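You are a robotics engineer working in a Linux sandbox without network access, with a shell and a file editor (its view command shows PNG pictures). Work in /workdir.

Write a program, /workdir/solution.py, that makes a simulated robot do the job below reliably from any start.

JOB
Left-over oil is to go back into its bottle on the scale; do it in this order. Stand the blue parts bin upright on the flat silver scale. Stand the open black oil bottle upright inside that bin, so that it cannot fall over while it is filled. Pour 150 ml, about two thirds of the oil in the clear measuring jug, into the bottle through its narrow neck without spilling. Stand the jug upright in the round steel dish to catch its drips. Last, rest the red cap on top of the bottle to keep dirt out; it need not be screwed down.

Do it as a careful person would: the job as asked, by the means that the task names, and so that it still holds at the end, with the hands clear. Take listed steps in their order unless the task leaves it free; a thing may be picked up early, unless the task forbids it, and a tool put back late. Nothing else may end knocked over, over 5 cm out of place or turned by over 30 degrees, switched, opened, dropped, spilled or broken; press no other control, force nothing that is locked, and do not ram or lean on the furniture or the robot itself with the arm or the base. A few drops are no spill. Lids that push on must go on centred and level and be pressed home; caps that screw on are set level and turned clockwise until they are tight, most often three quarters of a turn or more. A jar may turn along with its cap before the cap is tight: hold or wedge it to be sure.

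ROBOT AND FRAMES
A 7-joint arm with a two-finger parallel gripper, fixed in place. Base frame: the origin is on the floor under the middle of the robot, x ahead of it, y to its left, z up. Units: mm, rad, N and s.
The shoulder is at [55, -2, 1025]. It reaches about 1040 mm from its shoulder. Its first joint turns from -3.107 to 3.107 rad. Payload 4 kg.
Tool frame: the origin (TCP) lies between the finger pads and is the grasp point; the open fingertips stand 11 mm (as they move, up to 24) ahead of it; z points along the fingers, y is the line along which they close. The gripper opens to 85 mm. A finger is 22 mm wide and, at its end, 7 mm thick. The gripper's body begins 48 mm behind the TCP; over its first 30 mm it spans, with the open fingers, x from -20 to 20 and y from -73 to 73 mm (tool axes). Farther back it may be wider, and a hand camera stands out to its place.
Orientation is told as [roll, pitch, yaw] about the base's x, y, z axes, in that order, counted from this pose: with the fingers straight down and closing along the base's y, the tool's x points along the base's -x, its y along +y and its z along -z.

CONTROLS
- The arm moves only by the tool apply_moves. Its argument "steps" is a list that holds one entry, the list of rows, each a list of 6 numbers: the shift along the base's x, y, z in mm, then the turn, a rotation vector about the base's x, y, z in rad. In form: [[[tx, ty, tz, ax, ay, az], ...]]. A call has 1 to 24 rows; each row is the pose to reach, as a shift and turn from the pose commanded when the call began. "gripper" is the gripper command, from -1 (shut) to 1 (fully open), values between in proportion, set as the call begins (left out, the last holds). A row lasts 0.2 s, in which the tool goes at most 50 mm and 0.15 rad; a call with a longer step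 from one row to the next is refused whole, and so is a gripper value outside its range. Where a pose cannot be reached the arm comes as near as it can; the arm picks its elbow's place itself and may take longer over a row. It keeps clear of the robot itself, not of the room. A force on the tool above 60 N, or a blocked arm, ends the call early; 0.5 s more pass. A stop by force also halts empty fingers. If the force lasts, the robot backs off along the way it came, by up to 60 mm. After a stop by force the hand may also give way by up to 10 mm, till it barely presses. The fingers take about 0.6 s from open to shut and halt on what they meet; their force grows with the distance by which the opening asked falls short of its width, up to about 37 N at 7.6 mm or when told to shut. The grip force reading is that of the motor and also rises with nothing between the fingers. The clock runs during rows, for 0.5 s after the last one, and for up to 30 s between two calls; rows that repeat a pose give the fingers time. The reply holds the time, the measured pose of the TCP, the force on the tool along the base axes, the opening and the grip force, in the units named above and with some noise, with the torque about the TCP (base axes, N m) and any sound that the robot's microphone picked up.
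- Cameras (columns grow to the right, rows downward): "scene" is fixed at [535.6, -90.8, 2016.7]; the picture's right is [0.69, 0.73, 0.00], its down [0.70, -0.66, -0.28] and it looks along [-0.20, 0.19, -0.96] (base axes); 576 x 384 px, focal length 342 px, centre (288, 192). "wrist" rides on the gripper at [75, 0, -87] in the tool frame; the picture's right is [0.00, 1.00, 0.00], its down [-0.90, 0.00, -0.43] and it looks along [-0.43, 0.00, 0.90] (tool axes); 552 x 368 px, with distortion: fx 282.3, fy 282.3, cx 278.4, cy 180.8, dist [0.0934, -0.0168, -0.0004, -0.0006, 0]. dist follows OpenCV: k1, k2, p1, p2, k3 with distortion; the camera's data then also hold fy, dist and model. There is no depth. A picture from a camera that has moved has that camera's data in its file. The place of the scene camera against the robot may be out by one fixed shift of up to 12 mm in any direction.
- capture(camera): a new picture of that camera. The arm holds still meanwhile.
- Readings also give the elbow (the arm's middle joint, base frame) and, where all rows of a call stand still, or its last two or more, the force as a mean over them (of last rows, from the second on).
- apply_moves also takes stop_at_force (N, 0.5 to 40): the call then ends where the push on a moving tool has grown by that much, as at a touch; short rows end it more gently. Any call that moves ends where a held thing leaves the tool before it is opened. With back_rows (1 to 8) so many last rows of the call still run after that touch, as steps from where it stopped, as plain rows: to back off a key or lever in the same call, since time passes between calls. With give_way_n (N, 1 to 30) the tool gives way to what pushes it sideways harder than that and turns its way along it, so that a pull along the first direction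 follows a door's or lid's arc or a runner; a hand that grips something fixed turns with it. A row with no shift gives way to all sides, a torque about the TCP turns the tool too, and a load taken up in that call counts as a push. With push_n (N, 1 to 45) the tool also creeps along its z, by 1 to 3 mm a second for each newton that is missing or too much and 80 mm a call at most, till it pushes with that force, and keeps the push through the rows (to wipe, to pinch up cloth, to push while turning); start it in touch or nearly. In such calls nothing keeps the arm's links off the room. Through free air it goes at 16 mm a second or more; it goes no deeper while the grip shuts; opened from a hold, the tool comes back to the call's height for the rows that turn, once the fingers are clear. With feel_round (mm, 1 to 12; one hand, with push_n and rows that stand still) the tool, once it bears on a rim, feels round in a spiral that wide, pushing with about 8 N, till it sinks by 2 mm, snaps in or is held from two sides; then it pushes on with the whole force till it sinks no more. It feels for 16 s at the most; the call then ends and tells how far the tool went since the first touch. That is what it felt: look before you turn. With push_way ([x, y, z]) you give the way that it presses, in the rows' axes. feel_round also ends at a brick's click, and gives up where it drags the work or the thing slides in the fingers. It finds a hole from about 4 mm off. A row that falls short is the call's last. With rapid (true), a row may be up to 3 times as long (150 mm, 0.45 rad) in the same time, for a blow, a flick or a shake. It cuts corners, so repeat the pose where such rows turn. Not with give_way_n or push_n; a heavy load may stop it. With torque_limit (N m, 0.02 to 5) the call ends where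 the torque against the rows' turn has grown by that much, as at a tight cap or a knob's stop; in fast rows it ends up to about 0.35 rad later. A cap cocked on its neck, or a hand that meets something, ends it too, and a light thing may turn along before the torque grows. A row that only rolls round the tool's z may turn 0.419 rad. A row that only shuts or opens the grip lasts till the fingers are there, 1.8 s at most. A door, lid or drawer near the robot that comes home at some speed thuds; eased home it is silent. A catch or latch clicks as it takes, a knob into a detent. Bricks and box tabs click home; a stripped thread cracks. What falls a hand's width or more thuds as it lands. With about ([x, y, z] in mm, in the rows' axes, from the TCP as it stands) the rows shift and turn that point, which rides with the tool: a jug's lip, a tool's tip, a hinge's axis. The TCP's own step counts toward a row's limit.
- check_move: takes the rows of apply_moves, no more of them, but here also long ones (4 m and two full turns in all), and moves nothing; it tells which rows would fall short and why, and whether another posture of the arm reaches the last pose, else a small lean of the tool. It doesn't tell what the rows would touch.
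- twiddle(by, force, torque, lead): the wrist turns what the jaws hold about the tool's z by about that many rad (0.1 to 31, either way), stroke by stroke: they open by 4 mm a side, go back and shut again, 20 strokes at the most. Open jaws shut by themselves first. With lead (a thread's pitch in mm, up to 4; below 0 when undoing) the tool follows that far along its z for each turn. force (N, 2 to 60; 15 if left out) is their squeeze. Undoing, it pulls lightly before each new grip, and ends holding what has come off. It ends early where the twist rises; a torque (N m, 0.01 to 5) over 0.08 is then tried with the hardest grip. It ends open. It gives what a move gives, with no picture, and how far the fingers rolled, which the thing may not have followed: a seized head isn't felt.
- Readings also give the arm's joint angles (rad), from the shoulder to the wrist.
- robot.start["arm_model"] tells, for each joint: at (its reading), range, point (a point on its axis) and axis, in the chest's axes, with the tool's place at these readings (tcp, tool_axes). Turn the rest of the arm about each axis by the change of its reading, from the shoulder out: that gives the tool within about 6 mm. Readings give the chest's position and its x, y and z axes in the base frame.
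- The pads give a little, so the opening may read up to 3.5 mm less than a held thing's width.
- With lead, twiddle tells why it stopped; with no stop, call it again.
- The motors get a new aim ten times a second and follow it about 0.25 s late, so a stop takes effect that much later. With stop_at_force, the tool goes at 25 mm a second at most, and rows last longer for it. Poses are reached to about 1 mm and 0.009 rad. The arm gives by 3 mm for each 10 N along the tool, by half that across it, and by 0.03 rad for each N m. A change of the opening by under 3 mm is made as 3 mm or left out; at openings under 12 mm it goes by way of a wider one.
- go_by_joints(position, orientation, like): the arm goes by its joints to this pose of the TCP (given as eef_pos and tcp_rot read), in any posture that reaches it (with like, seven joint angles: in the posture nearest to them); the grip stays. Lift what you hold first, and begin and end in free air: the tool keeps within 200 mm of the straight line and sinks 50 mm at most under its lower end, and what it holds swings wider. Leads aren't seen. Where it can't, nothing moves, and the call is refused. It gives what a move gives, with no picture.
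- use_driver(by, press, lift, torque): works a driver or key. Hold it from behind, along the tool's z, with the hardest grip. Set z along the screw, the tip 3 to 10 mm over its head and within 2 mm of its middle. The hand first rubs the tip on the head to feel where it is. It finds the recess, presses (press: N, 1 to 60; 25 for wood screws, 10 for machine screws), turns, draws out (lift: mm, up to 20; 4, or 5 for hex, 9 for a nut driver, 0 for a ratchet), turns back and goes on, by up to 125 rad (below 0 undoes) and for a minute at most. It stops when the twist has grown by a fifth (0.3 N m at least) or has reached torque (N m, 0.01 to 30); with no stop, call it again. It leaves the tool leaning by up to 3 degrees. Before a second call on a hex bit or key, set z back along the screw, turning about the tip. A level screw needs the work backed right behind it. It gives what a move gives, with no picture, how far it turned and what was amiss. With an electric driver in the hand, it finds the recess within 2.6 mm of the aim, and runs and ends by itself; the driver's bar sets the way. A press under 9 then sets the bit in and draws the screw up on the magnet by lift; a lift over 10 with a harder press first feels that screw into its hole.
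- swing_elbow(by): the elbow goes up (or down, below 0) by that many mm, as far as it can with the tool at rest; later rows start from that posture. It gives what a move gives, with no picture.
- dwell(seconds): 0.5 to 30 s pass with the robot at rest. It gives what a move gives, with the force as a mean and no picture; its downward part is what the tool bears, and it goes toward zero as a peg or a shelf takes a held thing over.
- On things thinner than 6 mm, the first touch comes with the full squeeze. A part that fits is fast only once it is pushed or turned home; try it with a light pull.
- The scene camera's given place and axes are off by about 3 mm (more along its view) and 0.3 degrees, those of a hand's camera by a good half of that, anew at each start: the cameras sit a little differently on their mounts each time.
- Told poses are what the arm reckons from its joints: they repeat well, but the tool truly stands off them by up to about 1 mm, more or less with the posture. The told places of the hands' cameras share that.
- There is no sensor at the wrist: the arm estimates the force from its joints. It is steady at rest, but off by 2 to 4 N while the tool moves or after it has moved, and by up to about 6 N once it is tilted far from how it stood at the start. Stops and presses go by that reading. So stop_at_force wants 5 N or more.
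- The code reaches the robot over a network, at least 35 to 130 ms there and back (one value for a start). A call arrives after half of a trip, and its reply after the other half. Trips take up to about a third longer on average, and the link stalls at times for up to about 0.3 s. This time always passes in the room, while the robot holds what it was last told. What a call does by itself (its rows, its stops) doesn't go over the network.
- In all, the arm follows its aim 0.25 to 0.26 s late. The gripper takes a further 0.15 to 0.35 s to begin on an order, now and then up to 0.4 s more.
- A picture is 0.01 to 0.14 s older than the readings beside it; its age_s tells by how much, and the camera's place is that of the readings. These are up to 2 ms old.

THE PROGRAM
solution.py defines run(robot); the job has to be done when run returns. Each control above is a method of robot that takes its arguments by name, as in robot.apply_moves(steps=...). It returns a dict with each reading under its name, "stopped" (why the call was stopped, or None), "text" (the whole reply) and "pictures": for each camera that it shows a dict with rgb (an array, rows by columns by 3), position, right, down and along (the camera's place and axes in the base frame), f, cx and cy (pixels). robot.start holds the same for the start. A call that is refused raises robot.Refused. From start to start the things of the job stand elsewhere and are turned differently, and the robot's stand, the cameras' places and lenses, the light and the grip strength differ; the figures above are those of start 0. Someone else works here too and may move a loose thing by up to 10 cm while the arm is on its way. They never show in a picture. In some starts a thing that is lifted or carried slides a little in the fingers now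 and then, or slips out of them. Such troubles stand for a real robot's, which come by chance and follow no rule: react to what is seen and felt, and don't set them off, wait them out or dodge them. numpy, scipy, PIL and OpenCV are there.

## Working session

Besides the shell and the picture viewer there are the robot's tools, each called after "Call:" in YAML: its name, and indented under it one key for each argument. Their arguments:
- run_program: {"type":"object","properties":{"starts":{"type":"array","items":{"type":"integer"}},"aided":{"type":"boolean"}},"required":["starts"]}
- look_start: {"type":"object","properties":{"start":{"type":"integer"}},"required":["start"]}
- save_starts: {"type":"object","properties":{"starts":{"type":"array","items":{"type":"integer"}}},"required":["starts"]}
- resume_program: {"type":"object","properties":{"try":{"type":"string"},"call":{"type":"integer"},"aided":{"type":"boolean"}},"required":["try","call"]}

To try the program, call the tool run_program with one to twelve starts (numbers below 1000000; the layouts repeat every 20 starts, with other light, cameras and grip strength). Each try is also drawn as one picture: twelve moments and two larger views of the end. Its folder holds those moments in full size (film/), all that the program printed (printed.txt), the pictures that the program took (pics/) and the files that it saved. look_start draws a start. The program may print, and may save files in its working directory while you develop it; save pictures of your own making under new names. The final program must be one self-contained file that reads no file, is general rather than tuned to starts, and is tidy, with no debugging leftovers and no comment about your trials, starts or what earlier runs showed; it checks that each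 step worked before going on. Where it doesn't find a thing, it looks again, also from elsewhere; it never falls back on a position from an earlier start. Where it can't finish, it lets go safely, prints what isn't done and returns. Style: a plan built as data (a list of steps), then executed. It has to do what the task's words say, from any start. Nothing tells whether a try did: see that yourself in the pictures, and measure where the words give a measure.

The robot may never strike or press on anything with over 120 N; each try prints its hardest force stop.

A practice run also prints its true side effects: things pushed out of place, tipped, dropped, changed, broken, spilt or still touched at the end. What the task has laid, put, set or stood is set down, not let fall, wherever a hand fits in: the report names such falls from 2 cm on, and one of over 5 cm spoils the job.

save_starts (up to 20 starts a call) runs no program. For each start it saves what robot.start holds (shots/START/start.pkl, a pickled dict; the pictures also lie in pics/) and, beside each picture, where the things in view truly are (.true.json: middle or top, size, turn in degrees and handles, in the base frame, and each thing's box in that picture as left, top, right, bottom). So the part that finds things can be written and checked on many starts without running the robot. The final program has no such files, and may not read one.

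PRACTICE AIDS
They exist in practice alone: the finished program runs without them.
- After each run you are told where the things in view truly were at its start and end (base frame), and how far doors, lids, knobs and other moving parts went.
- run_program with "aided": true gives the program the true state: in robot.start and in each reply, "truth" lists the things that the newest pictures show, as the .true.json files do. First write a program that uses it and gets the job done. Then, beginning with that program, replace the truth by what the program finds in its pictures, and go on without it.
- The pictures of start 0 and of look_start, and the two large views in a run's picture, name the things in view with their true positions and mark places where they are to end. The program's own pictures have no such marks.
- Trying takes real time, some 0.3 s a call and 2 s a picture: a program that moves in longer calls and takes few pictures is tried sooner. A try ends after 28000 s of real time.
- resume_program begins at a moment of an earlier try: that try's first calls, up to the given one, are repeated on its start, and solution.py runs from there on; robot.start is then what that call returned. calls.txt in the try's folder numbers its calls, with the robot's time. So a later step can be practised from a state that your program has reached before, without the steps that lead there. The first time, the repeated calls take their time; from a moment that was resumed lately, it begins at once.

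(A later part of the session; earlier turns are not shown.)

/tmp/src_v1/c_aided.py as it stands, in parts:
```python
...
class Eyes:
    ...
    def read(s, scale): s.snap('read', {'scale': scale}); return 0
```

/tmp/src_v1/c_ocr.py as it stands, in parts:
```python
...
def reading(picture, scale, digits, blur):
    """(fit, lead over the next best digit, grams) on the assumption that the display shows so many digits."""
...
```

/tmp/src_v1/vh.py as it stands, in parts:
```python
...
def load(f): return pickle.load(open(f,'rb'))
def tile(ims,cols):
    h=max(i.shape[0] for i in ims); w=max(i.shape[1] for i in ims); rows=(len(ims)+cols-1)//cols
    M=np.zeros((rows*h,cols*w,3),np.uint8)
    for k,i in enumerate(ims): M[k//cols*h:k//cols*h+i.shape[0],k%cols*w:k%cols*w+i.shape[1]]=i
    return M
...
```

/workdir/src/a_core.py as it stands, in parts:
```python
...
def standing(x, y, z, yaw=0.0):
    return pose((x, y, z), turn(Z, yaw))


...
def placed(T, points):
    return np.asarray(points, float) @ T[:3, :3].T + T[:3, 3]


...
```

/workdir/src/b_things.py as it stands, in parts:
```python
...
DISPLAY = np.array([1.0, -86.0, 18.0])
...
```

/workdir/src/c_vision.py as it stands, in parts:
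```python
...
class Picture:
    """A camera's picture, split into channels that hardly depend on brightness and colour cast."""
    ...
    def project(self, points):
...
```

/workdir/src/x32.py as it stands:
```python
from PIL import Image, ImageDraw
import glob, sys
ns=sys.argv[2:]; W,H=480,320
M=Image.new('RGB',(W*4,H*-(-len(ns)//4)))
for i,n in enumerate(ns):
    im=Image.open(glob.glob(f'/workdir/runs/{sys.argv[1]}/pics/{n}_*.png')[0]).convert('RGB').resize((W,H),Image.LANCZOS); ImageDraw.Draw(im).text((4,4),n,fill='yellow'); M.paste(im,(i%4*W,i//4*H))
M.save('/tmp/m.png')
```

Call:
run_program:
  starts: [174926,850317,402768,698143,25591,931254,583670,317489,766025,140853]

```text
start 174926: the program ran to its end; ended at 662 s after 319 calls; force stops 0; side effects: none; picture: runs/060_start174926/film.png
truly, at the start (base frame, mm): parts bin middle [212.0, 453.0, 922.0], turned -45.0 degrees; kitchen scale pan top [380.0, 324.0, 878.0], turned -45.0 degrees; motor oil bottle middle [467.0, 141.0, 971.0], turned -45.0 degrees; tub top [212.0, 453.0, 864.0], turned -45.0 degrees; measuring jug middle [633.0, 46.0, 932.0], turned -45.0 degrees; dish top [757.0, -106.0, 874.0], turned -45.0 degrees; lid middle [587.0, 233.0, 871.0], turned -45.0 degrees; kitchen scale tare button middle [346.0, 211.0, 879.0], slid to -0.0 (shut 0.0, open 2.0); kitchen scale middle [368.0, 311.0, 869.0], turned -45.0 degrees
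truly, at the end (base frame, mm): parts bin middle [391.0, 334.0, 940.0], turned -136.0 degrees; motor oil bottle middle [389.0, 336.0, 993.0], turned -20.0 degrees; measuring jug middle [760.0, -117.0, 946.0], turned -78.0 degrees; dish top [757.0, -106.0, 874.0], turned -45.0 degrees; lid middle [389.0, 336.0, 1100.0], turned -64.0 degrees; kitchen scale middle [368.0, 311.0, 869.0], turned -45.0 degrees; kitchen scale tare button middle [346.0, 211.0, 879.0], slid to -0.0 (shut 0.0, open 2.0); worn shaft seal middle [587.0, 564.0, 912.0], turned -45.0 degrees
truly, parts that move: kitchen scale tare button slides from 0 (shut) to 2 (open) mm: -0 at the start, -0 to -0 on the way, -0 at the end; shaft seal box lid turns from 0 (shut) to 150 (open) degrees: -0 at the start, -0 to -0 on the way, -0 at the end; repair kit box lid turns from 0 (shut) to 150 (open) degrees: -0 at the start, -0 to -0 on the way, -0 at the end; bearing box lid turns from 0 (shut) to 150 (open) degrees: -0 at the start, -0 to -0 on the way, -0 at the end; upper puller jaw turns from -6 (shut) to 28 (open) degrees: 21 at the start, 21 to 21 on the way, 21 at the end; front puller jaw turns from -6 (shut) to 28 (open) degrees: -0.3 at the start, -0.3 to -0.3 on the way, -0.3 at the end; puller spindle slides from -60 (shut) to 2 (open) mm: 0 at the start, 0 to 0 on the way, 0 at the end; puller screw turns from -14400 (shut) to 480 (open) degrees: -0 at the start, -0 to -0 on the way, -0 at the end
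Poured 158 ml by the scale.
All steps are done.

start 850317: the program ran to its end; ended at 905 s after 421 calls; force stops 0; side effects: none; picture: runs/060_start850317/film.png
truly, at the start (base frame, mm): parts bin middle [570.0, 170.0, 922.0], turned -90.0 degrees; kitchen scale pan top [598.0, -40.0, 878.0], turned -90.0 degrees; motor oil bottle middle [530.0, -230.0, 971.0], turned -90.0 degrees; tub top [570.0, 170.0, 864.0], turned -90.0 degrees; measuring jug middle [580.0, -415.0, 932.0], turned -90.0 degrees; dish top [560.0, -610.0, 874.0], turned -90.0 degrees; lid middle [680.0, -250.0, 871.0], turned -90.0 degrees; kitchen scale middle [580.0, -40.0, 869.0], turned -90.0 degrees; kitchen scale tare button middle [494.0, -95.0, 879.0], slid to -0.0 (shut 0.0, open 2.0); long nut driver middle [675.0, 326.0, 871.0], turned -90.0 degrees
truly, at the end (base frame, mm): parts bin middle [616.0, -31.0, 940.0], turned 180.0 degrees; motor oil bottle middle [614.0, -32.0, 993.0], turned -65.0 degrees; measuring jug middle [553.0, -616.0, 946.0], turned -116.0 degrees; dish top [560.0, -610.0, 874.0], turned -90.0 degrees; lid middle [614.0, -32.0, 1100.0], turned -110.0 degrees; kitchen scale middle [580.0, -40.0, 869.0], turned -90.0 degrees; kitchen scale tare button middle [494.0, -95.0, 879.0], slid to -0.0 (shut 0.0, open 2.0)
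truly, parts that move: kitchen scale tare button slides from 0 (shut) to 2 (open) mm: -0 at the start, -0 to -0 on the way, -0 at the end; repair kit box lid turns from 0 (shut) to 150 (open) degrees: -0 at the start, -0 to -0 on the way, -0 at the end; bearing box lid turns from 0 (shut) to 150 (open) degrees: -0 at the start, -0 to -0 on the way, -0 at the end; upper puller jaw turns from -6 (shut) to 28 (open) degrees: 21 at the start, 21 to 21 on the way, 21 at the end; front puller jaw turns from -6 (shut) to 28 (open) degrees: -0.3 at the start, -0.3 to -0.3 on the way, -0.3 at the end; puller spindle slides from -60 (shut) to 2 (open) mm: 0 at the start, 0 to 0 on the way, 0 at the end; puller screw turns from -14400 (shut) to 480 (open) degrees: -0 at the start, -0 to -0 on the way, -0 at the end; rear puller jaw turns from -6 (shut) to 28 (open) degrees: -0 at the start, -0 to -0 on the way, -0 at the end
Could not yet stand the bottle in the bin: the arm stopped: stopped in row 6: the held thing left the tool; the commanded pose is now the measured one.
Poured 152 ml by the scale.
All steps are done.

start 402768: the program ran to its end; ended at 755 s after 358 calls; force stops 0; side effects: none; picture: runs/060_start402768/film.png
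truly, at the start (base frame, mm): parts bin middle [212.0, 453.0, 922.0], turned -45.0 degrees; kitchen scale pan top [380.0, 324.0, 878.0], turned -45.0 degrees; motor oil bottle middle [467.0, 141.0, 971.0], turned -45.0 degrees; tub top [212.0, 453.0, 864.0], turned -45.0 degrees; measuring jug middle [633.0, 46.0, 932.0], turned -45.0 degrees; dish top [757.0, -106.0, 874.0], turned -45.0 degrees; lid middle [587.0, 233.0, 871.0], turned -45.0 degrees; kitchen scale tare button middle [346.0, 211.0, 879.0], slid to -0.0 (shut 0.0, open 2.0); kitchen scale middle [368.0, 311.0, 869.0], turned -45.0 degrees
truly, at the end (base frame, mm): parts bin middle [381.0, 339.0, 940.0], turned -135.0 degrees; motor oil bottle middle [381.0, 338.0, 993.0], turned -19.0 degrees; measuring jug middle [759.0, -118.0, 946.0], turned -79.0 degrees; dish top [757.0, -106.0, 874.0], turned -45.0 degrees; lid middle [381.0, 338.0, 1100.0], turned -64.0 degrees; kitchen scale middle [368.0, 311.0, 869.0], turned -45.0 degrees; kitchen scale tare button middle [346.0, 211.0, 879.0], slid to -0.0 (shut 0.0, open 2.0); worn shaft seal middle [587.0, 564.0, 912.0], turned -45.0 degrees
truly, parts that move: kitchen scale tare button slides from 0 (shut) to 2 (open) mm: -0 at the start, -0 to -0 on the way, -0 at the end; shaft seal box lid turns from 0 (shut) to 150 (open) degrees: -0 at the start, -0 to -0 on the way, -0 at the end; repair kit box lid turns from 0 (shut) to 150 (open) degrees: -0 at the start, -0 to -0 on the way, -0 at the end; bearing box lid turns from 0 (shut) to 150 (open) degrees: -0 at the start, -0 to -0 on the way, -0 at the end; upper puller jaw turns from -6 (shut) to 28 (open) degrees: 21 at the start, 21 to 21 on the way, 21 at the end; front puller jaw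 turns from -6 (shut) to 28 (open) degrees: -0.3 at the start, -0.3 to -0.3 on the way, -0.3 at the end; puller spindle slides from -60 (shut) to 2 (open) mm: 0 at the start, 0 to 0 on the way, 0 at the end; puller screw turns from -14400 (shut) to 480 (open) degrees: -0 at the start, -0 to -0 on the way, -0 at the end
Poured 150 ml by the scale.
All steps are done.

start 698143: the program ran to its end; ended at 836 s after 391 calls; force stops 0; side effects: none; picture: runs/060_start698143/film.png
truly, at the start (base frame, mm): parts bin middle [106.0, 417.0, 922.0], turned -45.0 degrees; kitchen scale pan top [274.0, 288.0, 878.0], turned -45.0 degrees; motor oil bottle middle [361.0, 106.0, 971.0], turned -45.0 degrees; tub top [106.0, 417.0, 864.0], turned -45.0 degrees; measuring jug middle [527.0, 11.0, 932.0], turned -45.0 degrees; dish top [651.0, -141.0, 874.0], turned -45.0 degrees; lid middle [481.0, 198.0, 871.0], turned -45.0 degrees; kitchen scale tare button middle [240.0, 176.0, 879.0], slid to -0.0 (shut 0.0, open 2.0); steel parts dish middle [651.0, -141.0, 881.0], turned -45.0 degrees; kitchen scale middle [262.0, 276.0, 869.0], turned -45.0 degrees
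truly, at the end (base frame, mm): parts bin middle [276.0, 305.0, 940.0], turned -135.0 degrees; motor oil bottle middle [276.0, 305.0, 993.0], turned -45.0 degrees; measuring jug middle [659.0, -153.0, 946.0], turned -59.0 degrees; dish top [651.0, -141.0, 874.0], turned -45.0 degrees; lid middle [276.0, 305.0, 1100.0], turned -46.0 degrees; kitchen scale middle [262.0, 276.0, 869.0], turned -45.0 degrees; kitchen scale tare button middle [240.0, 176.0, 879.0], slid to -0.0 (shut 0.0, open 2.0); worn shaft seal middle [481.0, 529.0, 912.0], turned -45.0 degrees
truly, parts that move: kitchen scale tare button slides from 0 (shut) to 2 (open) mm: -0 at the start, -0 to -0 on the way, -0 at the end; front puller jaw turns from -6 (shut) to 28 (open) degrees: -0.3 at the start, -0.3 to -0.3 on the way, -0.3 at the end; puller spindle slides from -60 (shut) to 2 (open) mm: 0 at the start, 0 to 0 on the way, 0 at the end; rear puller jaw turns from -6 (shut) to 28 (open) degrees: -0 at the start, -0 to -0 on the way, -0 at the end; shaft seal box lid turns from 0 (shut) to 150 (open) degrees: -0 at the start, -0 to -0 on the way, -0 at the end; bearing box lid turns from 0 (shut) to 150 (open) degrees: -0 at the start, -0 to -0 on the way, -0 at the end; repair kit box lid turns from 0 (shut) to 150 (open) degrees: -0 at the start, -0 to -0 on the way, -0 at the end
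Poured 151 ml by the scale.
All steps are done.

start 25591: the program ran to its end; ended at 1024 s after 487 calls; force stops 0; side effects: none; picture: runs/060_start25591/film.png
truly, at the start (base frame, mm): parts bin middle [283.0, 453.0, 922.0], turned -45.0 degrees; kitchen scale pan top [451.0, 324.0, 878.0], turned -45.0 degrees; motor oil bottle middle [537.0, 141.0, 971.0], turned -45.0 degrees; tub top [283.0, 453.0, 864.0], turned -45.0 degrees; measuring jug middle [703.0, 46.0, 932.0], turned -45.0 degrees; dish top [827.0, -106.0, 874.0], turned -45.0 degrees; lid middle [658.0, 233.0, 871.0], turned -45.0 degrees; kitchen scale tare button middle [416.0, 211.0, 879.0], slid to -0.0 (shut 0.0, open 2.0); kitchen scale middle [438.0, 311.0, 869.0], turned -45.0 degrees
truly, at the end (base frame, mm): parts bin middle [455.0, 339.0, 940.0], turned -136.0 degrees; motor oil bottle middle [455.0, 339.0, 993.0], turned -46.0 degrees; measuring jug middle [826.0, -115.0, 946.0], turned -75.0 degrees; dish top [827.0, -106.0, 874.0], turned -45.0 degrees; lid middle [455.0, 339.0, 1100.0], turned -37.0 degrees; kitchen scale middle [438.0, 311.0, 869.0], turned -45.0 degrees; kitchen scale tare button middle [416.0, 211.0, 879.0], slid to -0.0 (shut 0.0, open 2.0); worn shaft seal middle [658.0, 564.0, 912.0], turned -45.0 degrees
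truly, parts that move: kitchen scale tare button slides from 0 (shut) to 2 (open) mm: -0 at the start, -0 to -0 on the way, -0 at the end; shaft seal box lid turns from 0 (shut) to 150 (open) degrees: -0 at the start, -0 to -0 on the way, -0 at the end; repair kit box lid turns from 0 (shut) to 150 (open) degrees: -0 at the start, -0 to -0 on the way, -0 at the end; bearing box lid turns from 0 (shut) to 150 (open) degrees: -0 at the start, -0 to -0 on the way, -0 at the end; front puller jaw turns from -6 (shut) to 28 (open) degrees: -0.3 at the start, -0.3 to -0.3 on the way, -0.3 at the end; upper puller jaw turns from -6 (shut) to 28 (open) degrees: 21 at the start, 21 to 21 on the way, 21 at the end; puller spindle slides from -60 (shut) to 2 (open) mm: 0 at the start, 0 to 0 on the way, 0 at the end; puller screw turns from -14400 (shut) to 480 (open) degrees: -0 at the start, -0 to -0 on the way, -0 at the end
Poured 152 ml by the scale.
All steps are done.

start 931254: the program ran to its end; ended at 696 s after 331 calls; force stops 0; side effects: none; picture: runs/060_start931254/film.png
truly, at the start (base frame, mm): parts bin middle [212.0, 523.0, 922.0], turned -45.0 degrees; kitchen scale pan top [380.0, 395.0, 878.0], turned -45.0 degrees; motor oil bottle middle [467.0, 212.0, 971.0], turned -45.0 degrees; tub top [212.0, 523.0, 864.0], turned -45.0 degrees; measuring jug middle [633.0, 117.0, 932.0], turned -45.0 degrees; dish top [757.0, -35.0, 874.0], turned -45.0 degrees; lid middle [587.0, 304.0, 871.0], turned -45.0 degrees; steel parts dish middle [757.0, -35.0, 881.0], turned -45.0 degrees
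truly, at the end (base frame, mm): parts bin middle [383.0, 411.0, 940.0], turned -135.0 degrees; motor oil bottle middle [381.0, 412.0, 993.0], turned -20.0 degrees; measuring jug middle [764.0, -47.0, 946.0], turned -57.0 degrees; lid middle [381.0, 412.0, 1100.0], turned -66.0 degrees; kitchen scale middle [368.0, 382.0, 869.0], turned -45.0 degrees; kitchen scale tare button middle [346.0, 282.0, 879.0], slid to -0.0 (shut 0.0, open 2.0); worn shaft seal middle [587.0, 635.0, 912.0], turned -45.0 degrees
truly, parts that move: shaft seal box lid turns from 0 (shut) to 150 (open) degrees: -0 at the start, -0 to -0 on the way, -0 at the end; kitchen scale tare button slides from 0 (shut) to 2 (open) mm: -0 at the start, -0 to -0 on the way, -0 at the end; repair kit box lid turns from 0 (shut) to 150 (open) degrees: -0 at the start, -0 to -0 on the way, -0 at the end; bearing box lid turns from 0 (shut) to 150 (open) degrees: -0 at the start, -0 to -0 on the way, -0 at the end; upper puller jaw turns from -6 (shut) to 28 (open) degrees: 21 at the start, 21 to 21 on the way, 21 at the end; front puller jaw turns from -6 (shut) to 28 (open) degrees: -0.3 at the start, -0.3 to -0.3 on the way, -0.3 at the end; puller spindle slides from -60 (shut) to 2 (open) mm: 0 at the start, 0 to 0 on the way, 0 at the end; puller screw turns from -14400 (shut) to 480 (open) degrees: -0 at the start, -0 to -0 on the way, -0 at the end
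Poured 157 ml by the scale.
All steps are done.

start 583670: the program ran to its end; ended at 648 s after 307 calls; force stops 0; side effects: none; picture: runs/060_start583670/film.png
truly, at the start (base frame, mm): parts bin middle [212.0, 453.0, 922.0], turned -45.0 degrees; kitchen scale pan top [380.0, 324.0, 878.0], turned -45.0 degrees; motor oil bottle middle [467.0, 141.0, 971.0], turned -45.0 degrees; tub top [212.0, 453.0, 864.0], turned -45.0 degrees; measuring jug middle [633.0, 46.0, 932.0], turned -45.0 degrees; dish top [757.0, -106.0, 874.0], turned -45.0 degrees; lid middle [587.0, 233.0, 871.0], turned -45.0 degrees; kitchen scale tare button middle [346.0, 211.0, 879.0], slid to -0.0 (shut 0.0, open 2.0); kitchen scale middle [368.0, 311.0, 869.0], turned -45.0 degrees
truly, at the end (base frame, mm): parts bin middle [382.0, 340.0, 940.0], turned -135.0 degrees; motor oil bottle middle [382.0, 339.0, 993.0], turned -20.0 degrees; measuring jug middle [762.0, -114.0, 946.0], turned -58.0 degrees; dish top [757.0, -106.0, 874.0], turned -45.0 degrees; lid middle [382.0, 339.0, 1100.0], turned -65.0 degrees; kitchen scale middle [368.0, 311.0, 869.0], turned -45.0 degrees; kitchen scale tare button middle [346.0, 211.0, 879.0], slid to -0.0 (shut 0.0, open 2.0); worn shaft seal middle [587.0, 564.0, 912.0], turned -45.0 degrees
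truly, parts that move: kitchen scale tare button slides from 0 (shut) to 2 (open) mm: -0 at the start, -0 to -0 on the way, -0 at the end; shaft seal box lid turns from 0 (shut) to 150 (open) degrees: -0 at the start, -0 to -0 on the way, -0 at the end; repair kit box lid turns from 0 (shut) to 150 (open) degrees: -0 at the start, -0 to -0 on the way, -0 at the end; bearing box lid turns from 0 (shut) to 150 (open) degrees: -0 at the start, -0 to -0 on the way, -0 at the end; upper puller jaw turns from -6 (shut) to 28 (open) degrees: 21 at the start, 21 to 21 on the way, 21 at the end; front puller jaw turns from -6 (shut) to 28 (open) degrees: -0.3 at the start, -0.3 to -0.3 on the way, -0.3 at the end; puller spindle slides from -60 (shut) to 2 (open) mm: 0 at the start, 0 to 0 on the way, 0 at the end; puller screw turns from -14400 (shut) to 480 (open) degrees: -0 at the start, -0 to -0 on the way, -0 at the end
Poured 153 ml by the scale.
All steps are done.

start 317489: the program ran to its end; ended at 883 s after 420 calls; force stops 0; side effects: none; picture: runs/060_start317489/film.png
truly, at the start (base frame, mm): parts bin middle [106.0, 417.0, 922.0], turned -45.0 degrees; kitchen scale pan top [274.0, 288.0, 878.0], turned -45.0 degrees; motor oil bottle middle [361.0, 106.0, 971.0], turned -45.0 degrees; tub top [106.0, 417.0, 864.0], turned -45.0 degrees; measuring jug middle [527.0, 11.0, 932.0], turned -45.0 degrees; dish top [651.0, -141.0, 874.0], turned -45.0 degrees; lid middle [481.0, 198.0, 871.0], turned -45.0 degrees; kitchen scale tare button middle [240.0, 176.0, 879.0], slid to -0.0 (shut 0.0, open 2.0); steel parts dish middle [651.0, -141.0, 881.0], turned -45.0 degrees; kitchen scale middle [262.0, 276.0, 869.0], turned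 -45.0 degrees
truly, at the end (base frame, mm): parts bin middle [283.0, 298.0, 940.0], turned -135.0 degrees; motor oil bottle middle [284.0, 297.0, 993.0], turned 134.0 degrees; measuring jug middle [654.0, -152.0, 946.0], turned -59.0 degrees; dish top [651.0, -141.0, 874.0], turned -45.0 degrees; lid middle [284.0, 297.0, 1100.0], turned -41.0 degrees; kitchen scale middle [262.0, 276.0, 869.0], turned -45.0 degrees; kitchen scale tare button middle [240.0, 176.0, 879.0], slid to -0.0 (shut 0.0, open 2.0); worn shaft seal middle [481.0, 529.0, 912.0], turned -45.0 degrees
truly, parts that move: kitchen scale tare button slides from 0 (shut) to 2 (open) mm: -0 at the start, -0 to -0 on the way, -0 at the end; front puller jaw turns from -6 (shut) to 28 (open) degrees: -0.3 at the start, -0.3 to -0.3 on the way, -0.3 at the end; puller spindle slides from -60 (shut) to 2 (open) mm: 0 at the start, 0 to 0 on the way, 0 at the end; shaft seal box lid turns from 0 (shut) to 150 (open) degrees: -0 at the start, -0 to -0 on the way, -0 at the end; bearing box lid turns from 0 (shut) to 150 (open) degrees: -0 at the start, -0 to -0 on the way, -0 at the end; repair kit box lid turns from 0 (shut) to 150 (open) degrees: -0 at the start, -0 to -0 on the way, -0 at the end
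Poured 149 ml by the scale.
All steps are done.

start 766025: the program ran to its end; ended at 843 s after 384 calls; force stops 0; side effects: none; picture: runs/060_start766025/film.png
truly, at the start (base frame, mm): parts bin middle [177.0, 559.0, 922.0], turned -45.0 degrees; kitchen scale pan top [345.0, 430.0, 878.0], turned -45.0 degrees; motor oil bottle middle [431.0, 247.0, 971.0], turned -45.0 degrees; tub top [177.0, 559.0, 864.0], turned -45.0 degrees; measuring jug middle [597.0, 152.0, 932.0], turned -45.0 degrees; dish top [721.0, 0.0, 874.0], turned -45.0 degrees; lid middle [552.0, 339.0, 871.0], turned -45.0 degrees; kitchen scale tare button middle [310.0, 317.0, 879.0], slid to -0.0 (shut 0.0, open 2.0); steel parts dish middle [721.0, 0.0, 881.0], turned -45.0 degrees
truly, at the end (base frame, mm): parts bin middle [347.0, 445.0, 940.0], turned -135.0 degrees; motor oil bottle middle [348.0, 444.0, 993.0], turned 134.0 degrees; measuring jug middle [726.0, -13.0, 946.0], turned -79.0 degrees; dish top [721.0, 0.0, 874.0], turned -45.0 degrees; lid middle [348.0, 444.0, 1100.0], turned -43.0 degrees; kitchen scale middle [332.0, 417.0, 869.0], turned -45.0 degrees; kitchen scale tare button middle [310.0, 317.0, 879.0], slid to -0.0 (shut 0.0, open 2.0); worn shaft seal middle [552.0, 670.0, 912.0], turned -45.0 degrees
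truly, parts that move: kitchen scale tare button slides from 0 (shut) to 2 (open) mm: -0 at the start, -0 to -0 on the way, -0 at the end; repair kit box lid turns from 0 (shut) to 150 (open) degrees: -0 at the start, -0 to -0 on the way, -0 at the end; front puller jaw turns from -6 (shut) to 28 (open) degrees: -0.3 at the start, -0.3 to -0.3 on the way, -0.3 at the end; puller spindle slides from -60 (shut) to 2 (open) mm: 0 at the start, 0 to 0 on the way, 0 at the end; shaft seal box lid turns from 0 (shut) to 150 (open) degrees: -0 at the start, -0 to -0 on the way, -0 at the end; bearing box lid turns from 0 (shut) to 150 (open) degrees: -0 at the start, -0 to -0 on the way, -0 at the end; ratchet lever turns from -25 (shut) to 25 (open) degrees: -25 at the start, -25 to -25 on the way, -25 at the end
Poured 152 ml by the scale.
All steps are done.

start 140853: the program ran to its end; ended at 624 s after 306 calls; force stops 0; side effects: none; picture: runs/060_start140853/film.png
truly, at the start (base frame, mm): parts bin middle [141.0, 523.0, 922.0], turned -45.0 degrees; kitchen scale pan top [310.0, 395.0, 878.0], turned -45.0 degrees; motor oil bottle middle [396.0, 212.0, 971.0], turned -45.0 degrees; tub top [141.0, 523.0, 864.0], turned -45.0 degrees; measuring jug middle [562.0, 117.0, 932.0], turned -45.0 degrees; dish top [686.0, -35.0, 874.0], turned -45.0 degrees; lid middle [516.0, 304.0, 871.0], turned -45.0 degrees; kitchen scale tare button middle [275.0, 282.0, 879.0], slid to -0.0 (shut 0.0, open 2.0); steel parts dish middle [686.0, -35.0, 881.0], turned -45.0 degrees; kitchen scale middle [297.0, 382.0, 869.0], turned -45.0 degrees
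truly, at the end (base frame, mm): parts bin middle [312.0, 411.0, 940.0], turned -135.0 degrees; motor oil bottle middle [311.0, 411.0, 993.0], turned -45.0 degrees; measuring jug middle [689.0, -48.0, 946.0], turned -77.0 degrees; dish top [686.0, -35.0, 874.0], turned -45.0 degrees; lid middle [311.0, 411.0, 1100.0], turned -45.0 degrees; kitchen scale middle [297.0, 382.0, 869.0], turned -45.0 degrees; kitchen scale tare button middle [275.0, 282.0, 879.0], slid to -0.0 (shut 0.0, open 2.0)
truly, parts that move: kitchen scale tare button slides from 0 (shut) to 2 (open) mm: -0 at the start, -0 to -0 on the way, -0 at the end; front puller jaw turns from -6 (shut) to 28 (open) degrees: -0.3 at the start, -0.3 to -0.3 on the way, -0.3 at the end; puller spindle slides from -60 (shut) to 2 (open) mm: 0 at the start, 0 to 0 on the way, 0 at the end; puller screw turns from -14400 (shut) to 480 (open) degrees: -0 at the start, -0 to -0 on the way, -0 at the end; rear puller jaw turns from -6 (shut) to 28 (open) degrees: -0 at the start, -0 to -0 on the way, -0 at the end; shaft seal box lid turns from 0 (shut) to 150 (open) degrees: -0 at the start, -0 to -0 on the way, -0 at the end; bearing box lid turns from 0 (shut) to 150 (open) degrees: -0 at the start, -0 to -0 on the way, -0 at the end; repair kit box lid turns from 0 (shut) to 150 (open) degrees: -0 at the start, -0 to -0 on the way, -0 at the end
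Poured 152 ml by the scale.
All steps are done.
```

```bash
cd /workdir/src && cat x29.py; python x29.py 060 w; ls ../runs/060_start850317/pics | grep png | head -50 | tr '\n' ' '; sed -n 68,112p ../runs/060_start850317/calls.txt | tr '\n' ';'
```

```text
import sys, glob
from PIL import Image, ImageDraw
rs = sorted(glob.glob(f'/workdir/runs/{sys.argv[1]}_*'))
side = sys.argv[2]
W, H, cols = 480, 320, 4
M = Image.new('RGB', (W * cols, H * -(-len(rs) // cols)))
for i, r in enumerate(rs):
    im = Image.open(r + '/film.png').convert('RGB').crop((660, 600, 1260, 1000) if side == 'w' else (20, 600, 620, 1000)).resize((W, H), Image.LANCZOS)
    ImageDraw.Draw(im).text((4, 4), r.split('start')[-1], fill='white'); M.paste(im, (i % cols * W, i // cols * H))
M.save('/tmp/m.png')
000_scene.png 000_wrist.png 001_scene.png 002_scene.png 008_wrist.png 013_wrist.png 018_wrist.png 023_wrist.png 029_wrist.png 036_scene.png 041_scene.png 054_wrist.png 059_wrist.png 061_scene.png 065_wrist.png 070_wrist.png 075_wrist.png 080_wrist.png 086_wrist.png 103_scene.png 106_wrist.png 111_wrist.png 115_wrist.png 120_wrist.png 125_wrist.png 131_scene.png 135_scene.png 146_wrist.png 151_wrist.png 153_scene.png 156_wrist.png 161_wrist.png 165_wrist.png 170_wrist.png 174_wrist.png 179_wrist.png 185_wrist.png 187_wrist.png 203_wrist.png 209_wrist.png 216_wrist.png 239_scene.png 243_wrist.png 247_wrist.png 252_wrist.png 256_wrist.png 260_wrist.png 265_wrist.png 271_wrist.png 273_wrist.png 68 149.4 s capture;69 151.7 s apply_moves;70 154.6 s apply_moves;71 156.5 s apply_moves;72 159.1 s apply_moves;73 160.3 s apply_moves;74 161.5 s apply_moves;75 162.5 s apply_moves;76 163.5 s apply_moves;77 165.1 s apply_moves;78 168.8 s apply_moves;79 170.8 s apply_moves;80 172.4 s apply_moves;81 173.8 s apply_moves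;82 173.9 s capture;83 178.3 s go_by_joints;84 179.5 s apply_moves;85 179.6 s capture;86 181.3 s apply_moves;87 188.6 s go_by_joints;88 189.8 s apply_moves;89 189.8 s capture;90 191.5 s apply_moves;91 193.9 s go_by_joints;92 195.9 s apply_moves;93 196.0 s capture;94 197.7 s apply_moves;95 205.5 s go_by_joints;96 206.7 s apply_moves;97 206.8 s capture;98 209.0 s apply_moves;99 211.8 s go_by_joints;100 213.4 s apply_moves;101 215.0 s apply_moves;102 215.1 s capture;103 217.3 s apply_moves;104 220.1 s apply_moves;105 222.1 s apply_moves;106 224.1 s apply_moves;107 224.2 s capture;108 228.1 s apply_moves;109 230.8 s apply_moves;110 231.8 s apply_moves;111 231.9 s capture;112 237.5 s apply_moves;
```

View /tmp/m.png

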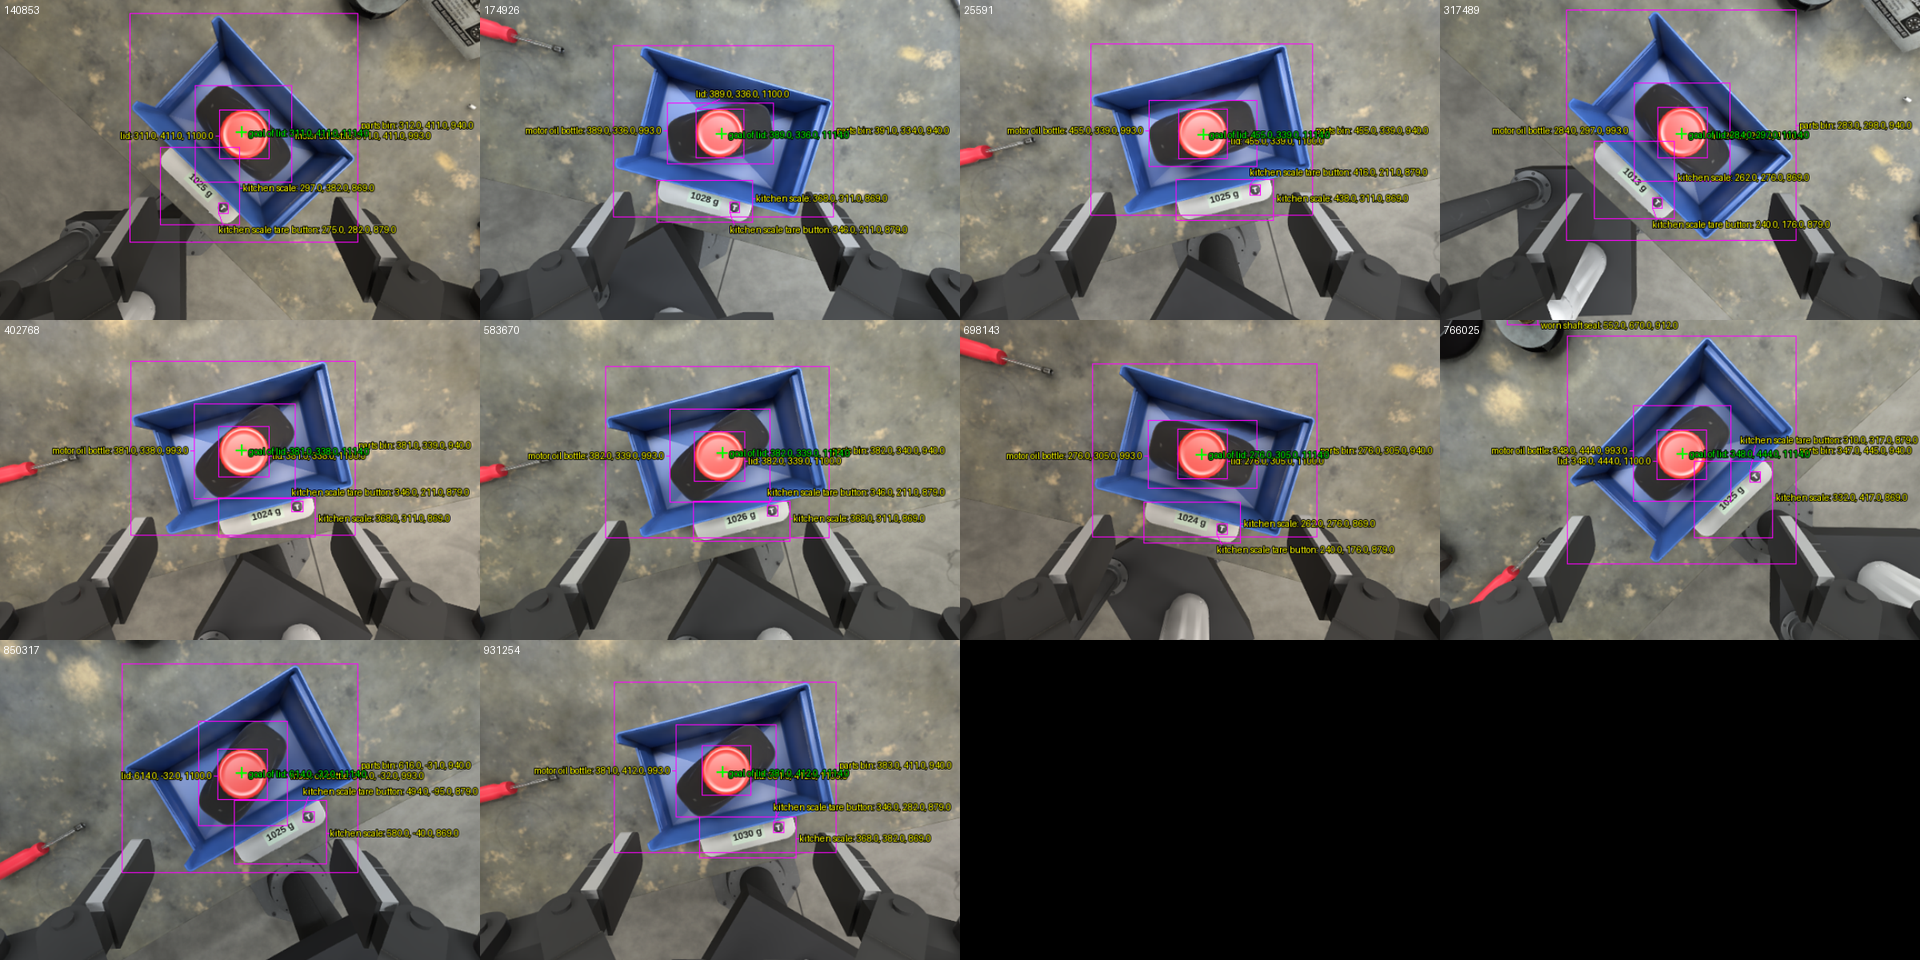

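```bash
cd /workdir/src && cat c_ocr.py | head -70; ls ../runs/060_start317489/pics | grep png | sed -n '30,140p' | tr '\n' ' '; python - <<'E'
from PIL import Image
im=Image.open('/workdir/runs/060_start317489/film.png').convert('RGB').crop((830,760,990,890)).resize((800,650),Image.LANCZOS); im.save('/tmp/z.png')
E
python x32.py 060_start850317 086 103 106 120
```

```text
# ---------------------------------------------------------------- reading the display

# Bold sans-serif signs as the path of a pen (x, y, x, y, ...), in hundredths of the type size.
SIGNS = {
    "0": (28, 5, 16, 9, 11, 23, 11, 46, 16, 60, 28, 64, 39, 59, 45, 46, 45, 24, 39, 10, 28, 5),
    "1": (12, 54, 30, 65, 30, 5, 14, 5, 45, 6),
    "2": (11, 55, 15, 61, 28, 64, 40, 60, 44, 48, 39, 38, 16, 18, 8, 6, 45, 5),
    "3": (10, 55, 17, 62, 29, 65, 40, 61, 45, 51, 37, 37, 26, 35, 39, 32, 47, 20, 41, 7, 28, 4, 15, 7, 9, 15),
    "4": (40, 3, 40, 64, 34, 63, 4, 21, 49, 19),
    "5": (43, 66, 12, 66, 12, 37, 21, 40, 31, 42, 44, 36, 48, 23, 40, 8, 28, 6, 16, 7, 10, 15),
    "6": (44, 58, 38, 62, 28, 64, 16, 58, 10, 44, 9, 25, 16, 8, 30, 3, 42, 9, 48, 23, 40, 34, 29, 38, 19, 37, 12, 27),
    "7": (9, 63, 47, 62, 33, 39, 24, 20, 21, 4),
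    "8": (27, 35, 16, 40, 10, 52, 16, 62, 28, 65, 40, 62, 45, 52, 37, 38, 26, 36,
          17, 35, 8, 19, 15, 7, 28, 4, 41, 7, 47, 20, 38, 34, 29, 37),
    "9": (11, 12, 18, 6, 28, 4, 40, 10, 45, 24, 45, 44, 40, 60, 26, 65, 14, 61, 9, 46, 14, 33, 26, 30, 38, 32, 44, 42),
    "g": (46, 38, 38, 46, 25, 49, 14, 43, 10, 28, 15, 10, 25, 5, 38, 8, 47, 17,
          48, 48, 49, 1, 43, -13, 28, -16, 14, -11),
}
PEN, DIGIT_PITCH, SPACE_PITCH = 12, 55.6, 27.8
TEXT_WIDTH = 51.0     # on the display, in mm
TYPE_SIZE = 50        # in pixels, as the text is drawn to be compared


def drawn_sign(sign, blur):
    sheet = np.zeros((104, 64), np.uint8)
    path = np.reshape(SIGNS[sign], (-1, 2)) * (1, -1) + (4, 78)
    cv2.polylines(sheet, [path], False, 255, PEN)
    sheet = cv2.GaussianBlur(sheet.astype(np.float32), (0, 0), blur)
    return cv2.resize(sheet[8:] if sign == "g" else sheet[2:86], None, fx=0.5, fy=0.5, interpolation=cv2.INTER_AREA)


def ink_on_display(picture, scale, size):
    """The dark strokes on and round the display, seen square on, for a type size in mm."""
    across, up = np.arange(-38, 38, size / TYPE_SIZE), np.arange(19, -19, -size / TYPE_SIZE)
    pixels = picture.project(placed(scale, DISPLAY + across[:, None] * X + up[:, None, None] * Y))
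    grey = cv2.remap(picture.rgb.mean(2), pixels.astype(np.float32), None, cv2.INTER_CUBIC)
    paper = cv2.morphologyEx(cv2.GaussianBlur(grey, (0, 0), 1.5), cv2.MORPH_CLOSE, np.ones((17, 17)))
    return 1 - grey / np.maximum(paper, 10)


def reading(picture, scale, digits, blur):
    """(fit, lead over the next best digit, grams) on the assumption that the display shows so many digits."""
    size = TEXT_WIDTH / (digits * DIGIT_PITCH + SPACE_PITCH + 61) * 100
    ink = ink_on_display(picture, scale, size)
    fits = {sign: cv2.dilate(cv2.matchTemplate(ink, drawn_sign(sign, blur), cv2.TM_CCOEFF_NORMED), np.ones((1, 3)))
            for sign in SIGNS}
    starts = [round(k * DIGIT_PITCH / 2) for k in range(digits)] + [round((digits * DIGIT_PITCH + SPACE_PITCH) / 2)]
    rows, columns = fits["g"].shape[0] - 3, fits["g"].shape[1] - starts[-1]
    cells = np.array([[fits[str(d)][:rows, x:x + columns] for d in range(10)] for x in starts[:-1]])
    total = cells.max(1).sum(0) + fits["g"][3:, starts[-1]:]
    row, column = np.unravel_index(total.argmax(), total.shape)
    cells = cells[..., row, column]
    ranked = np.sort(cells, 1)
    lead = (1 - ranked[:, -2]) / (1 - ranked[:, -1])
    return ranked[:, -1].min(), lead.min(), int("".join(map(str, cells.argmax(1))))


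def grams_shown(picture, scale):
    """The number on the scale's display, or None where it is not plain."""
    fit, lead, grams = max(reading(picture, scale, digits, blur) for digits in (3, 4) for blur in (2, 3.5, 5))
    return grams if fit > 0.8 and lead > 1.5 else None
143_wrist.png 149_wrist.png 151_wrist.png 167_wrist.png 178_wrist.png 182_wrist.png 184_wrist.png 186_wrist.png 188_wrist.png 190_wrist.png 192_wrist.png 194_wrist.png 196_wrist.png 199_wrist.png 210_wrist.png 223_wrist.png 248_wrist.png 250_scene.png 253_wrist.png 257_wrist.png 262_wrist.png 266_wrist.png 270_wrist.png 275_wrist.png 280_wrist.png 282_wrist.png 295_wrist.png 299_wrist.png 301_wrist.png 303_wrist.png 305_wrist.png 307_wrist.png 309_wrist.png 311_wrist.png 313_wrist.png 324_wrist.png 336_wrist.png 360_wrist.png 362_scene.png 365_wrist.png 369_wrist.png 373_wrist.png 377_wrist.png 383_wrist.png 385_wrist.png 390_scene.png 394_scene.png 405_wrist.png 406_scene.png 410_wrist.png 414_wrist.png 418_wrist.png 422_wrist.png 427_wrist.png 430_wrist.png 435_scene.png 439_scene.png 463_wrist.png 
```

View /tmp/z.png

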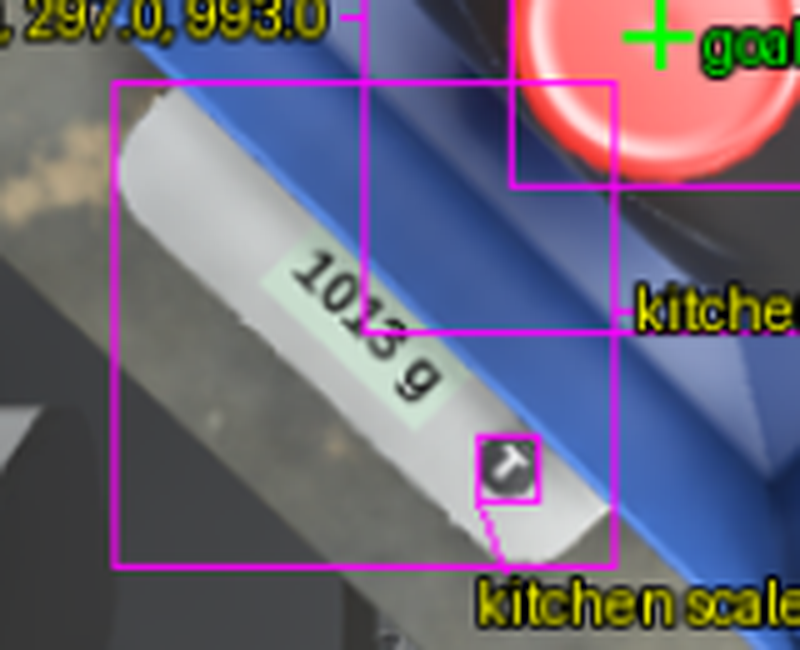

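View /tmp/m.png

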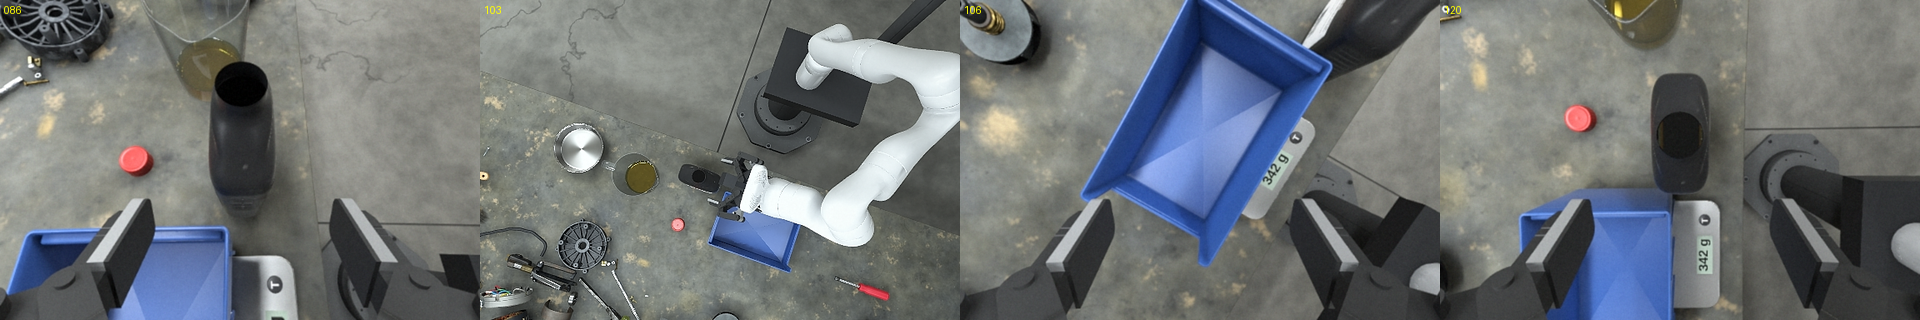

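```bash
cd /workdir/src && cat > x42.py <<'E'
exec(open('vh.py').read())
from PIL import Image
run=sys.argv[1]; S=standing(*map(float,sys.argv[2:4]),860,math.radians(float(sys.argv[4]))); ims=[]
for f in sorted(glob.glob(f'../runs/{run}/pics/*_wrist.json')):
    d=json.load(open(f)); d['rgb']=np.array(Image.open(f[:-4]+'png').convert('RGB')); P=Picture(d)
    c=P.project(placed(S,DISPLAY))
    if not(0<c[0]<552 and 0<c[1]<368) or (placed(S,DISPLAY)-P.eye)@P.axes[2]<50: continue
    r=max(reading(P,S,n,b) for n in (3,4) for b in (2,3.5,5))
    if r[0]>.7:
        print(f.split('/')[-1][:3],round(float(r[0]),2),round(float(r[1]),1),r[2],end='; ')
        a,u=np.arange(-45,45,.33),np.arange(22,-22,-.33); px=P.project(placed(S,DISPLAY+a[:,None]*X+u[:,None,None]*Y))
        im=np.clip(cv2.remap(P.rgb,px.astype(np.float32),None,cv2.INTER_CUBIC),0,255).astype(np.uint8)[:,:,::-1].copy(); cv2.putText(im,f.split('/')[-1][:3],(3,12),0,.5,(0,0,255),1); ims.append(im)
cv2.imwrite('/tmp/m.png',tile(ims,5))
E
OMP_NUM_THREADS=1 python x42.py 060_start317489 262 276 -45
```

```text
060 0.95 4.9 342; 071 0.8 1.7 342; 075 0.95 6.1 342; 115 0.94 3.0 881; 120 0.71 1.1 881; 167 0.94 3.3 881; 210 0.95 5.4 942; 223 0.96 4.8 939; 248 0.94 3.9 935; 257 0.7 1.3 935; 324 0.95 4.7 1022; 336 0.92 2.5 1015; 360 0.96 4.8 1017; 463 0.79 1.7 1013; 
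```

View /tmp/m.png

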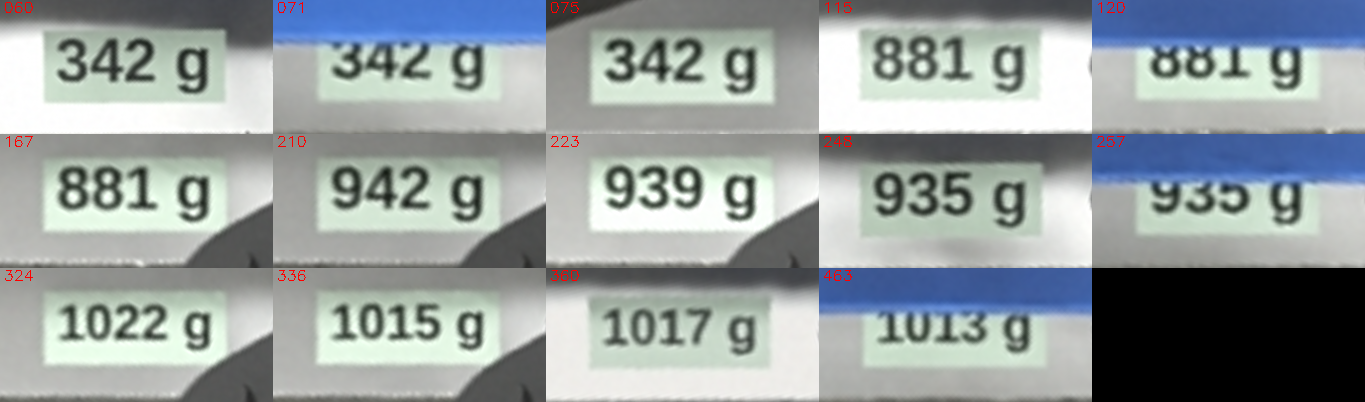

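```bash
cd /workdir && python - <<'E'
import ast,re,collections
s=open('solution.py').read(); t=ast.parse(s)
words=collections.Counter(re.findall(r'[A-Za-z_]\w*',s))
names=set()
for n in ast.walk(t):
    if isinstance(n,(ast.FunctionDef,ast.ClassDef)): names.add(n.name)
    if isinstance(n,ast.Name) and isinstance(n.ctx,ast.Store): names.add(n.id)
    if isinstance(n,ast.Attribute) and isinstance(n.ctx,ast.Store): names.add(n.attr)
    if isinstance(n,ast.alias): names.add(n.name.split('.')[-1])
print('used once:',[n for n in names if words[n]<2])
for f in ast.walk(t):
    if isinstance(f,ast.FunctionDef):
        st={n.id for n in ast.walk(f) if isinstance(n,ast.Name) and isinstance(n.ctx,ast.Store)}; ld={n.id for n in ast.walk(f) if isinstance(n,ast.Name) and isinstance(n.ctx,ast.Load)}
        if st-ld-{'_'}: print(f.name,st-ld)
E
grep -nE '#.*(start [0-9]|trial|run |earlier|debug|TODO)' solution.py; cmp solution.py src/final_v5.py.txt && echo same
```

```text
used once: ['numpy']
same
```

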